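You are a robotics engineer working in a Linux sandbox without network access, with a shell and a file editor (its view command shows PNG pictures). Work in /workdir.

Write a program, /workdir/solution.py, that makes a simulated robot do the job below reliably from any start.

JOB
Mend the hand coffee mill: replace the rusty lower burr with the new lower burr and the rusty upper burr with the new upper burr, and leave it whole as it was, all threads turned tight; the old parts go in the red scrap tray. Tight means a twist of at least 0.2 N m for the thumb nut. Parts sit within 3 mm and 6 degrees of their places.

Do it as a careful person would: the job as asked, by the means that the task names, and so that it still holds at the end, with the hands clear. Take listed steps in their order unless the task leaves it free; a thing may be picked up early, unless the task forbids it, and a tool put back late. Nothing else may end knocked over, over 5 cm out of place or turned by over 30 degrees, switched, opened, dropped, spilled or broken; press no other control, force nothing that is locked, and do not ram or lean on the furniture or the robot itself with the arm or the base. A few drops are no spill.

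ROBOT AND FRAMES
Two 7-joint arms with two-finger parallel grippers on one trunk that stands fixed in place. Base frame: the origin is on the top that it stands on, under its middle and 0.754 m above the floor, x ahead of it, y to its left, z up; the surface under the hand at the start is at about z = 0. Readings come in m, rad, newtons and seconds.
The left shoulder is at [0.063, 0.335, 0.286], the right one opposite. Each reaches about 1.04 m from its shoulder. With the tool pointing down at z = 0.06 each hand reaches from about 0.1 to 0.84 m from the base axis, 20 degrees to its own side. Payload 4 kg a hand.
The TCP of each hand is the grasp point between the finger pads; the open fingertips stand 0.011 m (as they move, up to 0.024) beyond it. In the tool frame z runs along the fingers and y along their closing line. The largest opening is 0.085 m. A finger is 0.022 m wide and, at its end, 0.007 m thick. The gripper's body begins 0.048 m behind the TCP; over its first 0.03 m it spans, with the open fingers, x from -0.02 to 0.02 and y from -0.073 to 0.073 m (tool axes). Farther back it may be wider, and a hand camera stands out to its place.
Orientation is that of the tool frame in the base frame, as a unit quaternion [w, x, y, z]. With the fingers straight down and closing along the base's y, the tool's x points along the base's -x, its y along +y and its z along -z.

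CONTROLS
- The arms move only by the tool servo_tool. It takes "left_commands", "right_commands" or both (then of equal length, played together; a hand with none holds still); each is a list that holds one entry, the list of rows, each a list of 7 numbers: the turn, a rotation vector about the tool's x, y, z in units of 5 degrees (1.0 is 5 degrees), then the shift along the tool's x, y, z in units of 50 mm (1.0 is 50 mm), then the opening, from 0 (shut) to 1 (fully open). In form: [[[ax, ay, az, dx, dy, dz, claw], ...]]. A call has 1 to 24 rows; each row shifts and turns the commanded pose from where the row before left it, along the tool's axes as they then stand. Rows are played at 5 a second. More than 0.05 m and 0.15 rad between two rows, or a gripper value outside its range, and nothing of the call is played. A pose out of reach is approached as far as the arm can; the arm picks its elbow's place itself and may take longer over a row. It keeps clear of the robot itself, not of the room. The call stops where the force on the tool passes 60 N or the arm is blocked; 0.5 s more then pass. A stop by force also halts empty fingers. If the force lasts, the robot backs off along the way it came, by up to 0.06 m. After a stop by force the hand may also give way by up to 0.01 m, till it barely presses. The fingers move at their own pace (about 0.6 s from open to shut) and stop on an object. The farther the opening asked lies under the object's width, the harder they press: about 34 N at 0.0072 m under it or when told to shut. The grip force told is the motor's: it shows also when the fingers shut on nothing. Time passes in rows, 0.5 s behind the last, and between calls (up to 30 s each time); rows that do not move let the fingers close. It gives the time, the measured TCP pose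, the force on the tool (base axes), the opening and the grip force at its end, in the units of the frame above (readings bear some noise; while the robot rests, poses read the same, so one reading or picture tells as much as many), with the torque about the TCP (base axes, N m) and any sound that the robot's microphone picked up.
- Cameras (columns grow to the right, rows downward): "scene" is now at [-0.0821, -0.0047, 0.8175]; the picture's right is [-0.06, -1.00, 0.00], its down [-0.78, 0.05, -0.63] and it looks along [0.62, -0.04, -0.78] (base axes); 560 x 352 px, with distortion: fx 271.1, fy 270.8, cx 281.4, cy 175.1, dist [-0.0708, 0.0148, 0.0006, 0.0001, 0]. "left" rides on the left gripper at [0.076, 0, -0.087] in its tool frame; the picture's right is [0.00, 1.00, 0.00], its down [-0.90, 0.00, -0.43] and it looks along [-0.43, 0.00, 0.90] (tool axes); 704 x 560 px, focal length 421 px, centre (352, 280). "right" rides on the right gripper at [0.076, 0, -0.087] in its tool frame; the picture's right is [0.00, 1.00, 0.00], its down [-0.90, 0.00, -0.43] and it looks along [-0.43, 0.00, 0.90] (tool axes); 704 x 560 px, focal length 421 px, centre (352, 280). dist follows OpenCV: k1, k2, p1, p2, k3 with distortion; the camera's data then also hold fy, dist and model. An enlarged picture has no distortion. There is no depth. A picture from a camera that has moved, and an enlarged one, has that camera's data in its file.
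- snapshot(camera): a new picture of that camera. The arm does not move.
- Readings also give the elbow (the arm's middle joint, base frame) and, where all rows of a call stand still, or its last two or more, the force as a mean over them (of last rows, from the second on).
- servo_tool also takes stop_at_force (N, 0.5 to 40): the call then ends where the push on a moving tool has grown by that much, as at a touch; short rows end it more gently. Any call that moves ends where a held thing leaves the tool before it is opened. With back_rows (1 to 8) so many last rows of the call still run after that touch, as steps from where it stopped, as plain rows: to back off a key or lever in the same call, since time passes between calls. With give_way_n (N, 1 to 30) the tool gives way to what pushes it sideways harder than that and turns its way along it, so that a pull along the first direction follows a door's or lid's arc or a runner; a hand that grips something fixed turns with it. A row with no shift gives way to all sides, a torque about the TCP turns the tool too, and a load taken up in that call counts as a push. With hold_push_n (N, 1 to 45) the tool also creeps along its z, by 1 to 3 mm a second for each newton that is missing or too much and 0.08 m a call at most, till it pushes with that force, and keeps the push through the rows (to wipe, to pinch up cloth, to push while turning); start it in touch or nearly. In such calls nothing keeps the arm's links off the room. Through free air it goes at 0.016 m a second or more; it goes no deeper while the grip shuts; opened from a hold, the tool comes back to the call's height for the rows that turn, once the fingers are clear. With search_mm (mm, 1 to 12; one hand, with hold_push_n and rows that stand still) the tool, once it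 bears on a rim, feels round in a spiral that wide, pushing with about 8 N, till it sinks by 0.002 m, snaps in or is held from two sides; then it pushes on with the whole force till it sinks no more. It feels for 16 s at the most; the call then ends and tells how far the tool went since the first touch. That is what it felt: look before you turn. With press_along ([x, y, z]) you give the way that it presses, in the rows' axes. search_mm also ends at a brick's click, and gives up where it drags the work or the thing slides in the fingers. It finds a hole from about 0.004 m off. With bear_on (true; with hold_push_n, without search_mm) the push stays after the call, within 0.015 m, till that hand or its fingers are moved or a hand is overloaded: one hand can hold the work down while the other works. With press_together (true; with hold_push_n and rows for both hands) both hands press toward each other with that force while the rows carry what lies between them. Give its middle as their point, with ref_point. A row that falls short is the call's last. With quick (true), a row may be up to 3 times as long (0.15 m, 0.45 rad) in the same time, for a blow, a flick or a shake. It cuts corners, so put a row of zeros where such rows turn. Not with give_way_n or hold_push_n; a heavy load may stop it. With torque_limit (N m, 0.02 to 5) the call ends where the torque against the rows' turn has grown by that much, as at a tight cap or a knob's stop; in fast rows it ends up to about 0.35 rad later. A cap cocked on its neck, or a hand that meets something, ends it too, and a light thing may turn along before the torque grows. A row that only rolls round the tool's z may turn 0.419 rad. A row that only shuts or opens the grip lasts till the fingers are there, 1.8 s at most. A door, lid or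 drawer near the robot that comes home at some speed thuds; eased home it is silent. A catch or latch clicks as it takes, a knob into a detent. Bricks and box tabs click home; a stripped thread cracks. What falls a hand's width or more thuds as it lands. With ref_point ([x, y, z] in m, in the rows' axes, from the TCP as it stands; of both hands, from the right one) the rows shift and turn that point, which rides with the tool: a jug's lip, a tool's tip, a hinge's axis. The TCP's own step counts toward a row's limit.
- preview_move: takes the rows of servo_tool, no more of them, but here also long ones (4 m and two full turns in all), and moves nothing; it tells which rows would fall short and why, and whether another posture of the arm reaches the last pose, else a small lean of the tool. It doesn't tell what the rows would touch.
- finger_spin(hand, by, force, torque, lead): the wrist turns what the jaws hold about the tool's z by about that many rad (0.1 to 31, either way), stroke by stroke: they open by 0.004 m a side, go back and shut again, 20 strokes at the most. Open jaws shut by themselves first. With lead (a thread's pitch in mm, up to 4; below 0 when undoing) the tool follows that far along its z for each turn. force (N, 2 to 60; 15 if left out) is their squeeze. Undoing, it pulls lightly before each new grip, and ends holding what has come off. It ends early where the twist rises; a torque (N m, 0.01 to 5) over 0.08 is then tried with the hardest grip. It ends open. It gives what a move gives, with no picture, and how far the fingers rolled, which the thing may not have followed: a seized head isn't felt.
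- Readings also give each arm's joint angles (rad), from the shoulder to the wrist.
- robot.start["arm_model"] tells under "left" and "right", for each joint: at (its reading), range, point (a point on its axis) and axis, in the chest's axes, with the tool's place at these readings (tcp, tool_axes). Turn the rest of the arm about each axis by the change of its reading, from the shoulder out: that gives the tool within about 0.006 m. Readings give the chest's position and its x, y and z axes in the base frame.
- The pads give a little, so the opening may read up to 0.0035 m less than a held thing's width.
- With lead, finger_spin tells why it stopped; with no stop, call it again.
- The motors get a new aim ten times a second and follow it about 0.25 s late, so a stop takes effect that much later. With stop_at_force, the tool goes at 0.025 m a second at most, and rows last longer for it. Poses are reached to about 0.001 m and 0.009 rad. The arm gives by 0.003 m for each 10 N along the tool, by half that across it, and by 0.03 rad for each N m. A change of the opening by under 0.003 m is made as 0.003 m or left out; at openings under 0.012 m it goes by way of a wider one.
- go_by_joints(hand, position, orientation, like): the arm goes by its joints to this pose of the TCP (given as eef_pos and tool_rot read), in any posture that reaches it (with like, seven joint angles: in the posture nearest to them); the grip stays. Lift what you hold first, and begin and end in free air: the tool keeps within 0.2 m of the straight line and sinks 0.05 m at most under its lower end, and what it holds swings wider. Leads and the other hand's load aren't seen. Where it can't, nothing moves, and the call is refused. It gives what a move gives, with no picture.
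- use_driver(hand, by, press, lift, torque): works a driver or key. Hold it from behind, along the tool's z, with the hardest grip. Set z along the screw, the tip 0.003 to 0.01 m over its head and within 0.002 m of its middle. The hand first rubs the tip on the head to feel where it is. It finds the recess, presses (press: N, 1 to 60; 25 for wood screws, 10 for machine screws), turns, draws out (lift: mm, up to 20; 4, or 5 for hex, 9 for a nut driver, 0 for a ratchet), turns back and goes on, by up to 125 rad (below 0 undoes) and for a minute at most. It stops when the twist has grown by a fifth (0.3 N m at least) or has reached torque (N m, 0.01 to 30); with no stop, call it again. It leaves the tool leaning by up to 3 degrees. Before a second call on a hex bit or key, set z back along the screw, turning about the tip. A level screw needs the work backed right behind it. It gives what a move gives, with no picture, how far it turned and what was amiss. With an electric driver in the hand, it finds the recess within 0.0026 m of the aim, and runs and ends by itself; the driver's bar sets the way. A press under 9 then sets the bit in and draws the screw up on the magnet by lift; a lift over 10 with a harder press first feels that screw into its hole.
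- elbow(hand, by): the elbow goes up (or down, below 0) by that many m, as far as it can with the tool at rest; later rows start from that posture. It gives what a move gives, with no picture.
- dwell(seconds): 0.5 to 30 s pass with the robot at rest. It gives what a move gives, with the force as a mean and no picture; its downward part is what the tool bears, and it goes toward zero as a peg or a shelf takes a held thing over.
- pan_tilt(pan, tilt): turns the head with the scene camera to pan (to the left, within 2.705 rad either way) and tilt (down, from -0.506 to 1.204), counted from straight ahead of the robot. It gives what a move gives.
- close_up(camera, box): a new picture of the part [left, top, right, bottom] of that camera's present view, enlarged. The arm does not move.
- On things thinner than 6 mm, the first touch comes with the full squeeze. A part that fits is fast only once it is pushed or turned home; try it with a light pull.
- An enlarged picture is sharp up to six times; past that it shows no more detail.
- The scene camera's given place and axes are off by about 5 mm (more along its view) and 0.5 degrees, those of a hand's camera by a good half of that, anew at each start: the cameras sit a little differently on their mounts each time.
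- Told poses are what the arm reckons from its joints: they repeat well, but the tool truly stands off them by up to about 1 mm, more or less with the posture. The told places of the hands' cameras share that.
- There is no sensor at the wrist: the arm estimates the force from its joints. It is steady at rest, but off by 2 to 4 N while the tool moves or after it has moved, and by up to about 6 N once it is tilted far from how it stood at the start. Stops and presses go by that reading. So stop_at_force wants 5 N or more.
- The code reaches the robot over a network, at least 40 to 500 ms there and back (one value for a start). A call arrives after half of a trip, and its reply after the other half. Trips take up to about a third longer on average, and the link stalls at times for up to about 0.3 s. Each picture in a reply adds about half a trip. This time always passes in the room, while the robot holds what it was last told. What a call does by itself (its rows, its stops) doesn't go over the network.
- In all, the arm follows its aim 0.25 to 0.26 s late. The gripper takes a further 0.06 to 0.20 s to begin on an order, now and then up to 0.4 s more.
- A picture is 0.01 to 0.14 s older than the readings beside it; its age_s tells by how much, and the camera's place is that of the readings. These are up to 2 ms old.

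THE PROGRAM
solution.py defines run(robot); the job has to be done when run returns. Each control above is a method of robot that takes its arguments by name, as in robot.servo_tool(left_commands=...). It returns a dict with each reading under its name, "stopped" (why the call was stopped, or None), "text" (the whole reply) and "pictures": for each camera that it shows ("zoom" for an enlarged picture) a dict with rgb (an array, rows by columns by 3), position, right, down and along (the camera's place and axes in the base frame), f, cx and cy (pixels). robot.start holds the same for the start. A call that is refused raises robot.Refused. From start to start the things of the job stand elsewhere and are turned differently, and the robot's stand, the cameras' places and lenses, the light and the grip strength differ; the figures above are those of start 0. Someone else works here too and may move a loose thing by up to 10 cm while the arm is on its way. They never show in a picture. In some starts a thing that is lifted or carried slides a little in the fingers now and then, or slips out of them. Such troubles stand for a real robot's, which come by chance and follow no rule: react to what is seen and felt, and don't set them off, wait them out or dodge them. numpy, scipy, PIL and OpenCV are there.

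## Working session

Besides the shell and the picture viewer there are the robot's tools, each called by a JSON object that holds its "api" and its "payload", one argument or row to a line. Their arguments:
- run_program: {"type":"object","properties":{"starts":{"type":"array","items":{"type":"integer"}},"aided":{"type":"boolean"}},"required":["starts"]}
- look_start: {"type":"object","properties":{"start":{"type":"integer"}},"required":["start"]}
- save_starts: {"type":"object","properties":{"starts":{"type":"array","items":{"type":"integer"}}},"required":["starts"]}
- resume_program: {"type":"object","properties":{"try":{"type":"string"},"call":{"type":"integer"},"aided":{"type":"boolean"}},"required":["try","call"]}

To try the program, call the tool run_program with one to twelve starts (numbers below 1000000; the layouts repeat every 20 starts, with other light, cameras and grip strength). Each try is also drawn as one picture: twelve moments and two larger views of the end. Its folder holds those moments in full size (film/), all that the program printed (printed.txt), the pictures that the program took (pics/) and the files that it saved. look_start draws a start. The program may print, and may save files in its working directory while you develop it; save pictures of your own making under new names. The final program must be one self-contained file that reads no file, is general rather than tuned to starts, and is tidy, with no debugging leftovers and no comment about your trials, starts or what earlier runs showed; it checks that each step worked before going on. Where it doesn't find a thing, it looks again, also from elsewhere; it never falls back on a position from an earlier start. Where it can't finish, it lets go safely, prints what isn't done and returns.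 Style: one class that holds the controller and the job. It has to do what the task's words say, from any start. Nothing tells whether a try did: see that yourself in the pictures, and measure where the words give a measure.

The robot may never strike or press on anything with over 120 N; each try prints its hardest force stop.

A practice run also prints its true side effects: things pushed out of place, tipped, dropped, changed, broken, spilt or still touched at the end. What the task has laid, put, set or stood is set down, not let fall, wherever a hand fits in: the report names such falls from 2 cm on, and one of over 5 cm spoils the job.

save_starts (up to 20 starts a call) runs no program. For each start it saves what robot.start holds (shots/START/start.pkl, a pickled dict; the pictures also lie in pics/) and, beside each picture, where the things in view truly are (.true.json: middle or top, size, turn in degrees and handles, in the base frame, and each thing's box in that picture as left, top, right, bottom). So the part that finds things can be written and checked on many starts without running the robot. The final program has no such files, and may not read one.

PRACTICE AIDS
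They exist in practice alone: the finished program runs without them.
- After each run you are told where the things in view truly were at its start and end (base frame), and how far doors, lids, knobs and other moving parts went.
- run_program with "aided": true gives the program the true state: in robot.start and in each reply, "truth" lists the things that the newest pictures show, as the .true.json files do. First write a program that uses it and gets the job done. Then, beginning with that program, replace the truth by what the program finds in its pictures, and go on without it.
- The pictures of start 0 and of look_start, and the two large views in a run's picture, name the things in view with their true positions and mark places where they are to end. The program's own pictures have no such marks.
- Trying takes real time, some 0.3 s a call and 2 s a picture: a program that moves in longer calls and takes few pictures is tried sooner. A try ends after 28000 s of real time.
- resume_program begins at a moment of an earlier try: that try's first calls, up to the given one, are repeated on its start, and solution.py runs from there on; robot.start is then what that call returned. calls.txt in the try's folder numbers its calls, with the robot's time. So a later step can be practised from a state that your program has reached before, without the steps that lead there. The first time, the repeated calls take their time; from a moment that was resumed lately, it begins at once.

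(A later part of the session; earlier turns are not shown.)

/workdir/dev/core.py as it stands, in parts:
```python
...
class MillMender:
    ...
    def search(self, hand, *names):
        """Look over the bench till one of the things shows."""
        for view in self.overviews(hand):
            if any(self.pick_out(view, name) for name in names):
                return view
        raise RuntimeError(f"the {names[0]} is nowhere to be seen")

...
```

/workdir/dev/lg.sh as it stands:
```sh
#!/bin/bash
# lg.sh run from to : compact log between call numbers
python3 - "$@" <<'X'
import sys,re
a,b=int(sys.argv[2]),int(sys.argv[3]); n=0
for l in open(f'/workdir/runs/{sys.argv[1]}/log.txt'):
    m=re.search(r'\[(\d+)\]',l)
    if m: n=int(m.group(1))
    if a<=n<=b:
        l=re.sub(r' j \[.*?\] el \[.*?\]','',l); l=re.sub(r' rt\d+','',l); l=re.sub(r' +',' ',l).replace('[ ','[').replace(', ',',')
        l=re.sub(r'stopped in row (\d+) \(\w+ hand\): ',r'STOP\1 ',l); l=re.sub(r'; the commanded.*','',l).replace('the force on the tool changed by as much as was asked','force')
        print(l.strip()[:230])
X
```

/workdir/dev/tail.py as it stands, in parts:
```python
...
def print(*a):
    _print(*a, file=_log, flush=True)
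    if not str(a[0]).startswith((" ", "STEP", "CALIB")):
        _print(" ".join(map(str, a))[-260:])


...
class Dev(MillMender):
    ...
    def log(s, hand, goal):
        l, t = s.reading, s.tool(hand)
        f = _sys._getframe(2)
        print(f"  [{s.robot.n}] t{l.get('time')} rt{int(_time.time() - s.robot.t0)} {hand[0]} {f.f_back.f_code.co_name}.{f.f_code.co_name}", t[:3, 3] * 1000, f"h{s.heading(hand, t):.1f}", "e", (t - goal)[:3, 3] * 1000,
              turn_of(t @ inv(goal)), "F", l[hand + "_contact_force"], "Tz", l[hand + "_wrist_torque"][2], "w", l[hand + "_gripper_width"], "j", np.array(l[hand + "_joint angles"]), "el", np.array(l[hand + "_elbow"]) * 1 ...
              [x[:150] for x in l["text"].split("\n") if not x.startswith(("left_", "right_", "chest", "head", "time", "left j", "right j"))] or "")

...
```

```bash
cd /workdir; cat > dev/axis.py <<'X'
import re,glob,sys,numpy as np
np.set_printoptions(precision=1,suppress=True)
num=r'\[\s*([-\d.]+)\s+([-\d.]+)\s+([-\d.]+)\s*\]'
for f in sorted(sum((glob.glob(f'/workdir/runs/{p}_*/log.txt') for p in sys.argv[1:]),[])):
    L=open(f).read().split('\n'); out=[]; step=''; first={}; last={}; catches={}
    cal=[np.array(list(map(float,re.search('mill '+num,l).groups())))[:2] for l in L if l.startswith('CALIB')]
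    ax=np.array([555 if cal[0][0]>530 else 505, 20 if cal[0][1]>0 else -30])
    for l in L:
        if l.startswith('STEP'): step=l
        m=re.match(r' FIT \[(\d+)\] (.*?) sup ([\d.]+).*?'+num+r' lean ([\d.]+)',l)
        if m and 'survey' not in step and float(m.group(3))>0.55 and float(m.group(7))<5:
            name=m.group(2); p=np.array(list(map(float,m.groups()[3:6])))
            if np.linalg.norm(p[:2]-ax)<6 and p[2]<245:
                if name=='base': out.append(('L' if 'left' in step else 'R',p[:2]-ax))
                elif name in step:
                    first.setdefault(name,p[:2]-ax); last[name]=p[:2]-ax
        if 'put.thread_on' in l: catches[step.split("'")[3]]=catches.get(step.split("'")[3],0)+1
    s=lambda v:'%+.1f%+.1f'%tuple(v)
    print(f.split('/')[3][4:], 'cal',*map(s,[c-ax for c in cal]),'| base',*[h+s(v) for h,v in out[:3]],'|',*[f"{k.split()[-2][:3] if 'burr' in k else k[:3]}{s(v)}"+('>'+s(last[k]) if k in('hopper','housing') else '') for k,v in first.items() if 'rusty' not in k],'|',catches)
X
python3 dev/axis.py 017 019
```

```text
start3 cal +0.3+0.1 +0.2+0.4 | base R+0.2+0.0 R+0.8-0.1 | thu+0.0+0.4 cra+0.3+0.4 hop+0.2-0.3>+1.2+1.2 hou+0.4+0.0>+1.7+1.2 low+1.1+0.6 upp+0.7+0.8 | {'new lower burr': 1, 'thumb nut': 1}
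start4 cal -0.2-0.1 +0.0-0.1 | base R+0.9-0.4 R+0.6-1.0 L+0.2-0.8 | thu-0.3+0.0 cra+0.0-0.2 hop-0.5-0.1>+1.1-1.4 hou-0.5+0.0>+0.0-1.8 low+0.0+0.3 upp+0.4-0.2 | {}
start40 cal +0.0-0.2 -0.2-0.1 | base R-0.2-0.4 R-0.1-0.2 L-0.1+0.0 | thu-0.3-0.2 cra-0.2+0.0 hop-0.3-0.3>+0.4-0.8 hou-0.4-0.3>-0.6-0.6 low-0.6+0.1 upp-0.5+0.3 | {'crank': 1, 'thumb nut': 1}
start41 cal +0.0+0.8 -0.4-0.7 | base R-1.1+0.0 R-0.7-0.3 L-0.4+1.3 | thu-0.2-0.9 cra-0.4-0.5 hop-0.4+0.8>-0.3-0.5 hou-1.0+1.7>-1.2+0.1 low-1.8+0.5 upp-0.6+0.5 | {'new upper burr': 1}
start42 cal +0.0+0.9 -0.1+0.2 | base R-0.8+0.0 R-0.9+0.3 | thu-0.2-0.2 cra+0.0+0.5 hop-0.4+0.8>+0.6+0.8 hou-0.2+0.8>+0.4-0.2 low-0.7+1.0 upp-0.2+0.9 | {'new upper burr': 1}
start53 cal +0.8-0.8 -0.8-0.3 | base R-1.0-0.3 R-1.0+0.2 L+1.7-0.1 | thu-0.8-0.6 cra-0.8-0.2 hop+1.0-0.7>+0.6-0.4 hou+1.8-0.9>+0.5+0.6 low-1.0-0.3 upp-0.8+0.4 | {}
start55 cal +0.2+0.5 -1.6+0.6 | base R-1.8+0.9 R-1.7+0.9 L-0.2+1.1 | thu-1.6+0.0 cra-1.5+0.5 hop-0.1+0.5>-0.1+0.5 hou-0.8+0.7>-1.4+1.1 low-2.3+0.2 upp-1.4+1.3 | {'new lower burr': 2, 'new upper burr': 1, 'hopper': 2}
start57 cal +0.0+0.0 +0.5-0.4 | base R+0.9-0.8 R+1.0-0.8 L+0.4+0.2 | thu+0.2-0.6 cra+0.5-0.1 hop+0.1+0.0>+1.6+0.3 hou+0.0+0.0>+0.6+0.9 low+0.1+0.5 upp+0.7-0.3 | {}
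start58 cal -0.3+0.2 -0.3+1.3 | base R-0.3+0.9 R-0.8+1.0 R-0.5+0.9 | thu-0.5+1.5 cra-0.5+1.3 hop+0.2+0.2>+0.5+1.4 hou-0.5+0.5>-0.6+0.8 low-0.4+1.5 upp-0.6+1.7 | {'new lower burr': 4, 'crank': 1}
start59 cal +0.3+0.1 +0.3+0.0 | base R+0.2-2.2 R+0.3-1.6 L+0.3+0.1 | thu+0.0+0.1 cra+0.4-0.1 hop+0.1-0.1>-0.1-0.8 hou+0.1-0.6>+0.7-1.7 low+1.0-0.3 upp+1.2-0.4 | {'new lower burr': 1, 'thumb nut': 1}
start6 cal +0.5+0.6 +0.1-0.1 | base R-0.1-0.3 R+0.2-0.4 L+0.7+0.8 | thu+0.1-0.3 cra+0.2-0.2 hop+0.7+0.7>+0.4-0.3 hou+0.6+0.7>+0.5-0.7 low+0.0+0.5 upp+0.2+0.5 | {}
start7 cal -0.5-0.2 +0.0+0.1 | base R-0.6+0.2 R-0.5+0.1 | thu-0.3-0.1 cra+0.0+0.2 hop-0.3-0.2>-0.4+0.7 hou-0.6-0.3>-1.5-0.4 low+0.4+0.1 upp+0.0-0.6 | {'new upper burr': 2}
start55 cal +0.2+0.5 -1.6+0.4 | base R-2.1+0.6 R-1.9+0.8 L+0.0+0.9 | thu-1.7+0.1 cra-1.6+0.6 hop+0.2+0.4>-1.3+0.3 hou-0.2+0.1>-2.0+0.1 low-1.6+0.7 upp-1.7+1.1 | {'new upper burr': 1}
start58 cal -0.4+0.2 -0.3+1.3 | base | thu-0.6+1.5 | {}
start63 cal +0.3+0.1 +0.5-0.5 | base R+0.6-0.5 R+0.7-0.4 L+0.2+0.9 | thu+0.5-0.6 cra+0.6-0.4 hop+0.5+0.2>+1.2+0.2 hou+0.4+0.1>+0.4+0.1 low+0.3+0.6 upp+0.5+0.6 | {'new lower burr': 2}
start64 cal -1.3+0.6 +0.1-0.2 | base R-0.1-1.6 R-0.3-1.0 | thu-0.2-0.2 cra+0.0-0.4 hop-1.1+0.8>+0.0+0.4 hou-2.4+1.5>-1.3+0.0 low-0.2-0.4 upp-0.4+0.9 | {'new upper burr': 1}
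start65 cal -0.2+0.6 +0.9+0.0 | base R+1.3-2.1 R+1.0-2.1 L-0.6+1.0 | thu+0.6+0.4 cra+1.1-0.2 hop-0.4+0.5>+0.3-0.9 hou-0.4+0.4>+0.9-0.2 low+0.8+0.1 upp+1.4+0.3 | {'thumb nut': 1}
start66 cal -0.4+0.4 +0.0-0.3 | base R-0.1-0.7 R+0.0-0.1 L-1.4+1.7 | thu-0.4-0.5 cra+0.2-0.4 hop-0.9+0.3>-1.3+0.7 hou-1.4+0.6>-1.0+0.8 low-0.7+0.8 upp+0.2+0.1 | {'new lower burr': 1}
start67 cal -0.1+0.0 +0.4+0.1 | base R+0.4-0.4 R+0.4-0.5 L-0.2-0.8 | thu+0.2+0.3 cra+0.3-0.1 hop-0.1-0.1>+1.6-1.0 hou-0.3-0.4>-0.1-1.6 low+1.4+0.3 upp+1.2+0.5 | {'crank': 1}
start69 cal +0.2-0.6 +0.3-0.5 | base R+1.6-1.4 R+1.6-1.3 L+2.3-1.3 | thu+0.0-0.4 cra+0.2-0.5 hop+0.2-0.7>+2.4-1.3 hou+0.3-1.1>+1.3-1.8 low+1.4-0.3 upp+1.0-0.4 | {'crank': 1}
start71 cal +0.3+0.0 +0.0+0.1 | base R-0.7-0.5 R-0.9+0.7 L+0.0+0.0 | thu+0.1+0.1 cra+0.0+0.2 hop-0.3-0.2>-0.2-1.2 hou-0.8-0.2>-0.5-1.3 low+0.5+0.0 upp+0.5+0.4 | {}
start72 cal -0.3-0.4 +0.0+0.0 | base R-0.3-0.2 R-0.3+0.4 L-1.2+0.3 | thu-0.2-0.3 cra-0.6-0.2 hop+0.1-0.7>-0.1-1.0 hou-0.2-0.7>-0.5-0.2 low+0.7+0.1 upp+0.6+0.4 | {'new lower burr': 1, 'crank': 1}
start73 cal +0.0+0.7 +0.4+0.8 | base R+1.1+0.3 R+1.2+0.3 L+0.0+1.2 | thu-0.1+0.7 cra+0.5+0.8 hop-0.2+0.9>+1.5+0.5 hou-0.7+0.7>+1.0+0.2 low-0.1+1.4 upp+0.9+1.2 | {}
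start76 cal +0.7-0.8 -0.6+0.4 | base R-1.3-1.8 R-0.8-1.8 L+2.0-0.4 | thu-0.9+0.2 cra-0.4+0.0 hop+0.6-1.4>+1.2-1.1 hou+0.4-1.2>+1.0-0.7 low-0.4+0.6 upp+0.1-0.4 | {'new lower burr': 1}
```

```bash
cd /workdir; for f in runs/01[79]_*/log.txt; do echo -n "$(echo $f | cut -d/ -f2) "; grep "TURNED board" $f | grep " 224" | sed -E 's/ +/ /g' | awk '{for(i=1;i<=NF;i++) if($i=="yaw") printf "%s ", $(i+1)}'; grep -E "FIT.*crank.* 22[345]\.[0-9 ]?\]" $f | sed -E 's/.*lean [0-9.]+ yaw ([-0-9.]+).*yaw ([-0-9.]+) tilt.*/fit \1 (\2)/' | tr '\n' ' '; grep "^TWIST" $f | tail -1 | sed -E 's/.*gap//'; done; dev/lg.sh 019_start67 318 392 | grep -v -E "sup 0.[1-5]" | cut -c1-190 | sed -n 1,90p
```

```text
017_start3 -90.3 -93.1 fit -87.8 (92.0) fit -91.1 (89.0)  0.15 [74.0, 87.0]
017_start4 -90.0 -90.8 fit -87.6 (92.0) fit -90.4 (89.0)  0.44 [-32.0, 89.0]
017_start40 -90.3 -92.0 fit -87.9 (92.0) fit -91.1 (89.0)  0.16 [78.0, 88.0]
017_start41 -90.9 -90.3 fit -88.0 (92.0) fit -89.8 (91.0)  0.13 [74.0, 90.0]
017_start42 -89.9 -90.9 fit -87.8 (92.0) fit -90.6 (89.0)  0.37 [72.0, 89.0]
017_start53 -90.6 -90.9 fit -88.1 (92.0) fit -90.6 (90.0)  0.13 [71.0, 90.0]
017_start55 -90.2 fit -87.6 (92.0) 017_start57 -90.1 -90.2 fit -88.2 (92.0) fit -90.2 (90.0)  0.15 [72.0, 90.0]
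017_start58 -90.2 fit -87.8 (92.0) fit -92.1 (88.0) 017_start59 -89.9 159.0 -89.6 fit -87.5 (92.0) fit -89.6 (90.0) fit 165.4 (-15.0) fit -89.5 (90.0)  0.15 [-131.0, 90.0]
017_start6 -90.3 -90.8 fit -88.1 (92.0) fit -90.6 (90.0)  0.15 [76.0, 89.0]
017_start7 -89.6 -90.0 fit -87.3 (92.0) fit -89.4 (90.0)  0.16 [71.0, 90.0]
019_start55 -89.9 -89.7 fit -87.6 (92.0) fit -89.4 (90.0)  0.13 [72.0, 90.0]
019_start58 -90.3 019_start63 -90.3 -90.7 fit -88.2 (92.0) fit -90.4 (90.0)  0.12 [72.0, 90.0]
019_start64 -90.1 -87.1 fit -87.5 (92.0) fit -88.3 (92.0)  0.36 [69.0, 92.0]
019_start65 -90.0 -90.6 fit -87.7 (92.0) fit -89.9 (90.0)  0.14 [72.0, 89.0]
019_start66 -90.2 -90.0 fit -87.7 (92.0) fit -89.5 (90.0)  0.16 [75.0, 90.0]
019_start67 -90.0 -94.1 fit -87.8 (92.0) fit -92.6 (87.0)  0.11 [70.0, 86.0]
019_start69 -90.6 -90.6 fit -87.8 (92.0) fit -90.9 (89.0)  0.12 [71.0, 88.0]
019_start71 -89.8 -90.1 fit -87.7 (92.0) fit -89.8 (90.0)  0.16 [77.0, 90.0]
019_start72 -90.2 -90.7 fit -88.2 (92.0) fit -90.5 (90.0)  0.11 [72.0, 90.0]
019_start73 -90.3 -89.6 fit -87.3 (93.0) fit -89.4 (91.0)  0.15 [53.0, 91.0]
019_start76 -89.9 -90.6 fit -87.5 (92.0) fit -89.9 (90.0)  0.47 [76.0, 89.0]
[318] t628.3 r travel.move [435.8 -289.6 97.7] h-90.1 e [0. 0.1 -0.1] [-0.1 0. -0. ] F [-0.3,-1.2,0.4] Tz -0.05 w 0.0364
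FIT [319] crank sup 0.85 col 1.00 [435.7 -310.6 11.3] lean 0.0 yaw -90.0 moved [-0.1 0.1 -0.7] TRUE [0.436,-0.267,0.033] [0.009,0.057] yaw 90.0 tilt 2
[320] t629.3 r travel.move [435.9 -289.2 82.9] h-90.1 e [0.2 0.4 0.1] [-0.1 -0.2 -0.1] F [1.0,0.8,0.6] Tz -0.04 w 0.0364
[321] t633.1 r close_in.feel [435.7 -289.6 38.4] h-90.1 e [0. 0. 0.6] [-0.1 -0.1 -0.1] F [-0.3,-0.8,-0.4] Tz 0.02 w 0.036
[322] t634.5 r grip.fingers [435.7 -289.6 38.4] h-90.1 e [0. 0. 0.6] [-0.1 -0.1 -0.1] F [-0.1,-1.0,-0.5] Tz 0.01 w 0.0139
[323] t636.4 r lift.feel [435.2 -290.1 68.6] h-90.1 e [-0.5 -0.5 0.1] [-0.1 -0.2 -0.1] F [-0.4,-0.4,-0.7] Tz -0.12 w 0.0139
[324] t638.8 r travel.move [435.1 -289.9 310.5] h-90.1 e [-0.6 -0.3 0.5] [-0.1 -0.1 -0.1] F [1.9,0.3,-2.0] Tz -0.08 w 0.0139
[325] t641.6 r travel.move [555.4 -10.3 309.4] h-90.2 e [-0. -0.1 -0.6] [0. 0.1 -0.2] F [-2.3,-0.6,-1.1] Tz -0.02 w 0.0139
FIT [326] hopper sup 0.88 col 0.91 [557. -30.6 164.1] lean 0.0 yaw -90.0 moved [0.4 0.5 0.1] TRUE [0.557,-0.031,0.191] [0.164,0.218] yaw 92.0 tilt 0
FIT [326] hopper sup 0.71 col 0.95 [557.9 -3.8 172.9] lean 36.8 yaw -90.1 moved [1.4 15.4 -1.3] TRUE [0.557,-0.031,0.191] [0.164,0.218] yaw 92.0 tilt 0
FIT [327] crank sup 0.80 col 1.00 [555.2 -30.4 281.5] lean 1.9 yaw -90.2 moved [-0.1 -0.1 -0.1] TRUE [0.555,0.013,0.305] [0.283,0.327] yaw 90.0 tilt 0
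[328] t643.6 r travel.move [556.1 -10.4 292.2] h-90.2 e [0.7 -0.2 0.2] [-0.1 0.1 -0.2] F [0.8,-1.0,-1.8] Tz -0.08 w 0.0139
[329] t644.6 r thread_on.feel [555.8 -10.1 281.8] h-90.2 e [0.4 0.1 -0.9] [-0.1 0.1 -0.2] F [0.8,-1.0,-1.0] Tz 0.11 w 0.0139
[330] t645.5 r thread_on.move [555.8 -10.1 281.4] h-90.2 e [0.6 0.1 -0.3] [-0.1 0.1 -0.2] F [0.4,-0.9,-1.2] Tz 0.1 w 0.0139
[331] t648.0 r lower.feel [555.1 -9.8 270.4] h-90.2 e [-0.1 0.4 21.2] [-0.1 0.2 -0.2] F [1.3,1.8,-1.7] Tz -0.1 w 0.0139 ["STOP9 force
FIT [332] crank sup 0.80 col 1.00 [555.1 -30.1 242.7] lean 1.9 yaw -90.2 moved [0.2 -0.2 0.2] TRUE [0.555,0.013,0.266] [0.244,0.288] yaw 90.0 tilt 0
[333] t650.3 r lower.feel [555.2 -9.5 263.6] h-90.0 e [-0. 0.7 14.9] [0. -0. -0.] F [0.4,2.4,-2.1] Tz -0.13 w 0.0139 ["STOP8 force
[334] t669.1 r put.thread_on [556.3 -8.7 250.1] h-92.6 e [1.1 1.5 -13.5] [-1. 0.6 -2.6] F [0.1,0.7,6.1] Tz -0.1 w 0.0139 ['the right tool went since the first touch: [0.0013,0.0008,-0.0007]'
[335] t670.1 r lower.feel [556.3 -8.6 250.1] h-92.6 e [0. 0.1 1.7] [-0.2 0. 0. ] F [-0.2,0.6,7.4] Tz -0.07 w 0.0139
[336] t672.1 r let_go.fingers [556.3 -8.7 250. ] h-92.6 e [0. 0. 1.6] [-0.2 0. 0. ] F [-0.4,-1.4,0.4] Tz -0.08 w 0.036
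[337] t673.1 r travel.move [555.6 -10.1 306.5] h-92.6 e [-0.8 -0.8 -4. ] [0. 0.5 -0. ] F [0.6,-0.3,-0.3] Tz -0.09 w 0.036
FIT [338] crank sup 0.77 col 0.94 [555.3 -30.2 223.8] lean 0.0 yaw -92.6 moved [-0.1 0. -0.2] TRUE [0.557,0.014,0.245] [0.222,0.268] yaw 87.0 tilt 1
MISFIT crank 0.44 axis [555.3 -30.2 12. ] lean 0.0 yaw -0.7
STEP bring ('right','thumb nut','mill') call 338 cpu 34
[339] t674.7 r travel.move [555.7 -10.4 310.2] h-92.8 e [0.1 -0.3 0.2] [-0.1 -0.1 -0.2] F [0.7,0.2,0.4] Tz -0.17 w 0.042
[340] t684.2 r find.travel [456.1 -160.5 310.1] h69.9 e [0.3 -0.1 0.1] [0.1 -0.1 -0.1] F [-0.1,-0.1,-1.7] Tz -0.2 w 0.042
[341] t685.8 r travel.move [456.4 -160.1 99. ] h69.9 e [0.6 0.3 -0.2] [-0. 0. -0.1] F [0.0,0.1,0.4] Tz 0.02 w 0.042
FIT [342] thumb nut sup 0.81 col 1.00 [455.6 -160.5 11.6] lean 0.0 yaw 70.0 moved [-0.1 -0.1 -0.4] TRUE [0.456,-0.16,0.021] [0.012,0.03] yaw 31.0 tilt 0
[343] t686.9 r travel.move [455.3 -160.6 83.9] h69.9 e [-0.3 -0.1 -0.2] [-0. -0.2 -0.1] F [0.8,-0.2,0.1] Tz 0.1 w 0.042
[344] t690.7 r close_in.feel [455.7 -160.4 39.1] h69.9 e [0.1 0.1 -0. ] [0.1 -0.1 -0.1] F [0.0,0.5,1.0] Tz -0.05 w 0.042
[345] t691.9 r grip.fingers [455.7 -160.4 39.1] h69.9 e [0.1 0.1 -0. ] [0.1 -0.1 -0.1] F [0.1,0.5,1.1] Tz -0.08 w 0.0275
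[346] t693.9 r lift.feel [455.5 -160.3 69.7] h69.9 e [-0.1 0.2 0.2] [0.1 -0.1 -0.1] F [0.7,-1.3,-1.2] Tz -0.16 w 0.0275
[347] t696.3 r travel.move [455.4 -160.6 310.4] h69.9 e [-0.2 -0.1 0.4] [0.1 -0.1 -0.1] F [0.3,-1.4,-2.5] Tz -0.05 w 0.0275
[348] t698.2 r travel.move [555.1 -30.1 309.9] h69.9 e [-0.3 0. -0.1] [0.1 -0.1 -0.1] F [0.8,-0.1,-0.4] Tz -0.1 w 0.0275
FIT [349] hopper sup 0.83 col 0.89 [556.9 -31.1 163.9] lean 0.0 yaw -90.0 moved [-0. -0.6 -0.1] TRUE [0.557,-0.031,0.191] [0.164,0.218] yaw 91.0 tilt 0
FIT [350] thumb nut sup 0.79 col 1.00 [555.4 -29.8 282. ] lean 1.0 yaw 69.9 moved [0.3 0.3 -0.4] TRUE [0.555,-0.03,0.291] [0.282,0.3] yaw 31.0 tilt 0
[351] t699.9 r travel.move [555. -30. 292.] h70.1 e [-0.2 0. 0.1] [-0.1 -0.2 0.1] F [0.6,-0.2,-0.2] Tz -0.14 w 0.0275
[352] t700.9 r thread_on.feel [555.1 -30. 281.9] h69.9 e [-0.1 0. -0.9] [-0.1 -0.2 -0.1] F [0.0,-0.8,-0.2] Tz -0.03 w 0.0275
[353] t701.7 r thread_on.move [555. -30. 281.8] h69.9 e [-0.1 0. 0. ] [-0.1 -0.2 -0.1] F [0.0,-0.8,-0.1] Tz -0.04 w 0.0275
[354] t704.3 r lower.feel [555.1 -29.9 270.2] h69.9 e [-0. 0.1 2.3] [-0.1 -0.2 -0.1] F [0.0,-0.7,3.5] Tz 0.0 w 0.0275
[355] t705.5 r let_go.fingers [555.1 -30. 267.3] h69.9 e [-0. 0. -0.6] [-0.1 -0.2 -0.1] F [0.7,0.1,0.4] Tz -0.05 w 0.042
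[356] t706.4 r travel.move [555.9 -31.1 329.6] h70.0 e [0.6 -0.9 -0.9] [-0.1 -0.1 0. ] F [-0.5,-0.5,-2.1] Tz -0.03 w 0.042
FIT [357] thumb nut sup 0.82 col 1.00 [555.2 -29.9 242.8] lean 0.0 yaw 69.9 moved [-0.2 0.3 -0.2] TRUE [0.555,-0.03,0.252] [0.243,0.261] yaw 31.0 tilt 0
MISFIT thumb nut 0.02 axis [555.2 -30. 12. ] lean 0.0 yaw -0.7
STEP fasten ('right',) call 357 cpu 35
[358] t707.4 r travel.move [556. -29.6 330. ] h70.0 e [0.8 0.3 -0.5] [-0.1 -0.1 0. ] F [0.4,-1.5,-1.6] Tz -0.05 w 0.042
FIT [359] thumb nut sup 0.82 col 1.00 [555.1 -30. 242.8] lean 0.0 yaw 69.9 moved [-0. -0.1 -0.2] TRUE [0.555,-0.03,0.252] [0.243,0.261] yaw 31.0 tilt 0
MISFIT thumb nut 0.0 axis [555.2 -30. 12. ] lean 0.0 yaw -0.7
[360] t708.3 r travel.move [555.2 -30.6 315.9] h70.0 e [0.1 -0.6 0.4] [-0.1 -0.1 0. ] F [-0.7,0.1,-0.1] Tz 0.04 w 0.042
[361] t712.1 r close_in.feel [555.4 -30.1 270.1] h70.0 e [0.3 -0.1 -0.4] [-0.1 -0.1 0. ] F [-0.6,0.1,0.0] Tz -0.03 w 0.042
[362] t712.9 r stroke.fingers [555.4 -30.1 270.2] h70.0 e [0.3 -0.1 -0.3] [-0.1 -0.1 0. ] F [-0.3,-0.1,-0.1] Tz -0.01 w 0.042
[363] t715.2 r stroke.roll [555.8 -30.9 270.6] h190.3 e [0.7 -0.9 0.1] [0.2 0. 0.3] F [-0.5,-0.4,-0.5] Tz -0.05 w 0.042
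[364] t716.4 r grip.fingers [555.4 -29.9 269.6] h189.8 e [0.3 0.1 -0.9] [0.3 0. -0.2] F [-0.9,2.1,-0.6] Tz -0.1 w 0.0275
[365] t723.5 r stroke.roll [555.2 -30. 268.8] h-110.0 e [0.1 -0. -0.7] [0.2 0.1 0. ] F [-0.6,0.1,-0.5] Tz -0.03 w 0.0275
[366] t724.5 r stroke.fingers [555.2 -30. 268.9] h-110.0 e [0.1 -0. -0.6] [0.2 0.1 0. ] F [-1.5,0.0,-0.4] Tz -0.02 w 0.042
[367] t729.8 r stroke.roll [555.6 -30.7 269.3] h190.2 e [0.5 -0.7 -0.2] [0.2 -0.2 0.2] F [0.8,-0.3,-0.9] Tz -0.02 w 0.042
[368] t730.9 r grip.fingers [555.5 -29.9 269.1] h190.1 e [0.4 0.1 -0.4] [0.2 -0.1 0.1] F [1.0,1.7,-0.5] Tz -0.1 w 0.0275
[369] t736.9 r stroke.roll [555.3 -29.8 267.9] h-110.1 e [0.2 0.2 -0.5] [0.3 0.1 -0.1] F [0.8,3.0,1.8] Tz -0.11 w 0.0275
[370] t737.9 r stroke.fingers [555.5 -30.4 267.1] h-110.1 e [0.4 -0.4 -1.3] [-0.1 0.2 -0.1] F [-0.7,-0.4,-0.1] Tz -0.22 w 0.042
[371] t743.0 r stroke.roll [555.1 -30.3 267.7] h190.3 e [-0. -0.3 -0.7] [0.1 0. 0.3] F [0.4,0.5,-1.0] Tz -0.11 w 0.042
[372] t744.8 r grip.fingers [555.1 -30. 267.4] h190.2 e [-0. -0. -1.] [0.1 0. 0.2] F [0.0,2.0,-0.9] Tz -0.09 w 0.0275
[373] t749.9 r stroke.roll [554.9 -30. 266.6] h-110.4 e [-0.2 -0. -0.8] [0. 0.2 -0.4] F [-0.6,0.0,0.2] Tz -0.02 w 0.0275
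[374] t750.9 r stroke.fingers [555. -30. 266.6] h-109.8 e [-0.1 -0. -0.8] [0.1 0.1 0.2] F [0.0,0.3,0.0] Tz -0.05 w 0.042
[375] t756.4 r stroke.roll [554.9 -29.9 266.5] h190.1 e [-0.2 0.1 -0.9] [-0.2 -0.1 0.1] F [-0.7,0.2,-0.9] Tz -0.12 w 0.042
[376] t757.9 r grip.fingers [555.1 -29.8 266.2] h190.1 e [-0. 0.2 -1.2] [-0.2 -0.1 0.1] F [0.1,1.3,-1.0] Tz -0.08 w 0.0275
[377] t763.1 r stroke.roll [555. -29.7 265. ] h-110.1 e [-0.1 0.3 -1.3] [0.1 -0.2 -0.1] F [0.7,0.7,0.0] Tz -0.03 w 0.0275
[378] t764.1 r stroke.fingers [555. -29.8 264.7] h-110.1 e [-0.1 0.2 -1.6] [0.1 -0.2 -0.1] F [0.8,0.1,0.1] Tz -0.01 w 0.0417
[379] t769.3 r stroke.roll [555.5 -30.4 264.6] h190.1 e [0.4 -0.4 -1.7] [0.2 0. 0.1] F [1.1,0.2,-0.7] Tz -0.01 w 0.0417
[380] t770.3 r grip.fingers [555.4 -30. 264.6] h190.1 e [0.3 -0. -1.7] [0.3 0. 0.1] F [0.5,1.1,-0.4] Tz 0.08 w 0.0275
[381] t774.3 r stroke.roll [555.2 -30.1 263.7] h-19.2 e [0.1 -0.1 -1.6] [-0.1 -0.4 90.8] F [1.6,-1.1,-0.9] Tz -0.3 w 0.0275 ['STOP11 the torque grew by the amount asked
TWIST 0.3 True ['fingers rolled: 0.017','stopped: the twist at the wrist rose to the torque asked for'] gap 0.11 [71.0,86.0]
TWIST 0.4 True ['fingers rolled: 0.017','stopped: the twist at the wrist rose to the torque asked for'] gap 0.11 [70.0,86.0]
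[386] t798.9 r travel.move [555. -30.1 310.5] h-22.0 e [-0.5 0.1 0.5] [-0. -0.1 -0. ] F [1.4,-0.2,-0.2] Tz -0.15 w 0.0417
[389] t806.1 r measure_crank.travel [547.5 -59. 373.2] h70.1 e [0.3 -0.1 -0.1] [0.1 -0. 0.1] F [-0.6,0.4,-0.8] Tz -0.19 w 0.0417
TURNED board [555.3 -30. 224. ] lean 0.0 yaw -94.1 [(0.74,-94),(0.73,-94),(0.39,178),(0.39,-87),(0.38,178)]
MISFIT hopper 0.6 axis [555.2 -30. 12. ] lean 0.0 yaw -0.7
MISFIT crank 0.69 axis [555.2 -30. 12. ] lean 0.0 yaw -0.7
STEP withdraw () call 390 cpu 37
[391] t810.6 r stand_by.travel [449.7 -370.5 359.7] h59.8 e [-0.3 -0.5 -0.3] [-0. -0.2 -0.2] F [-0.3,0.0,-2.1] Tz -0.14 w 0.0417
The mill is mended.
```

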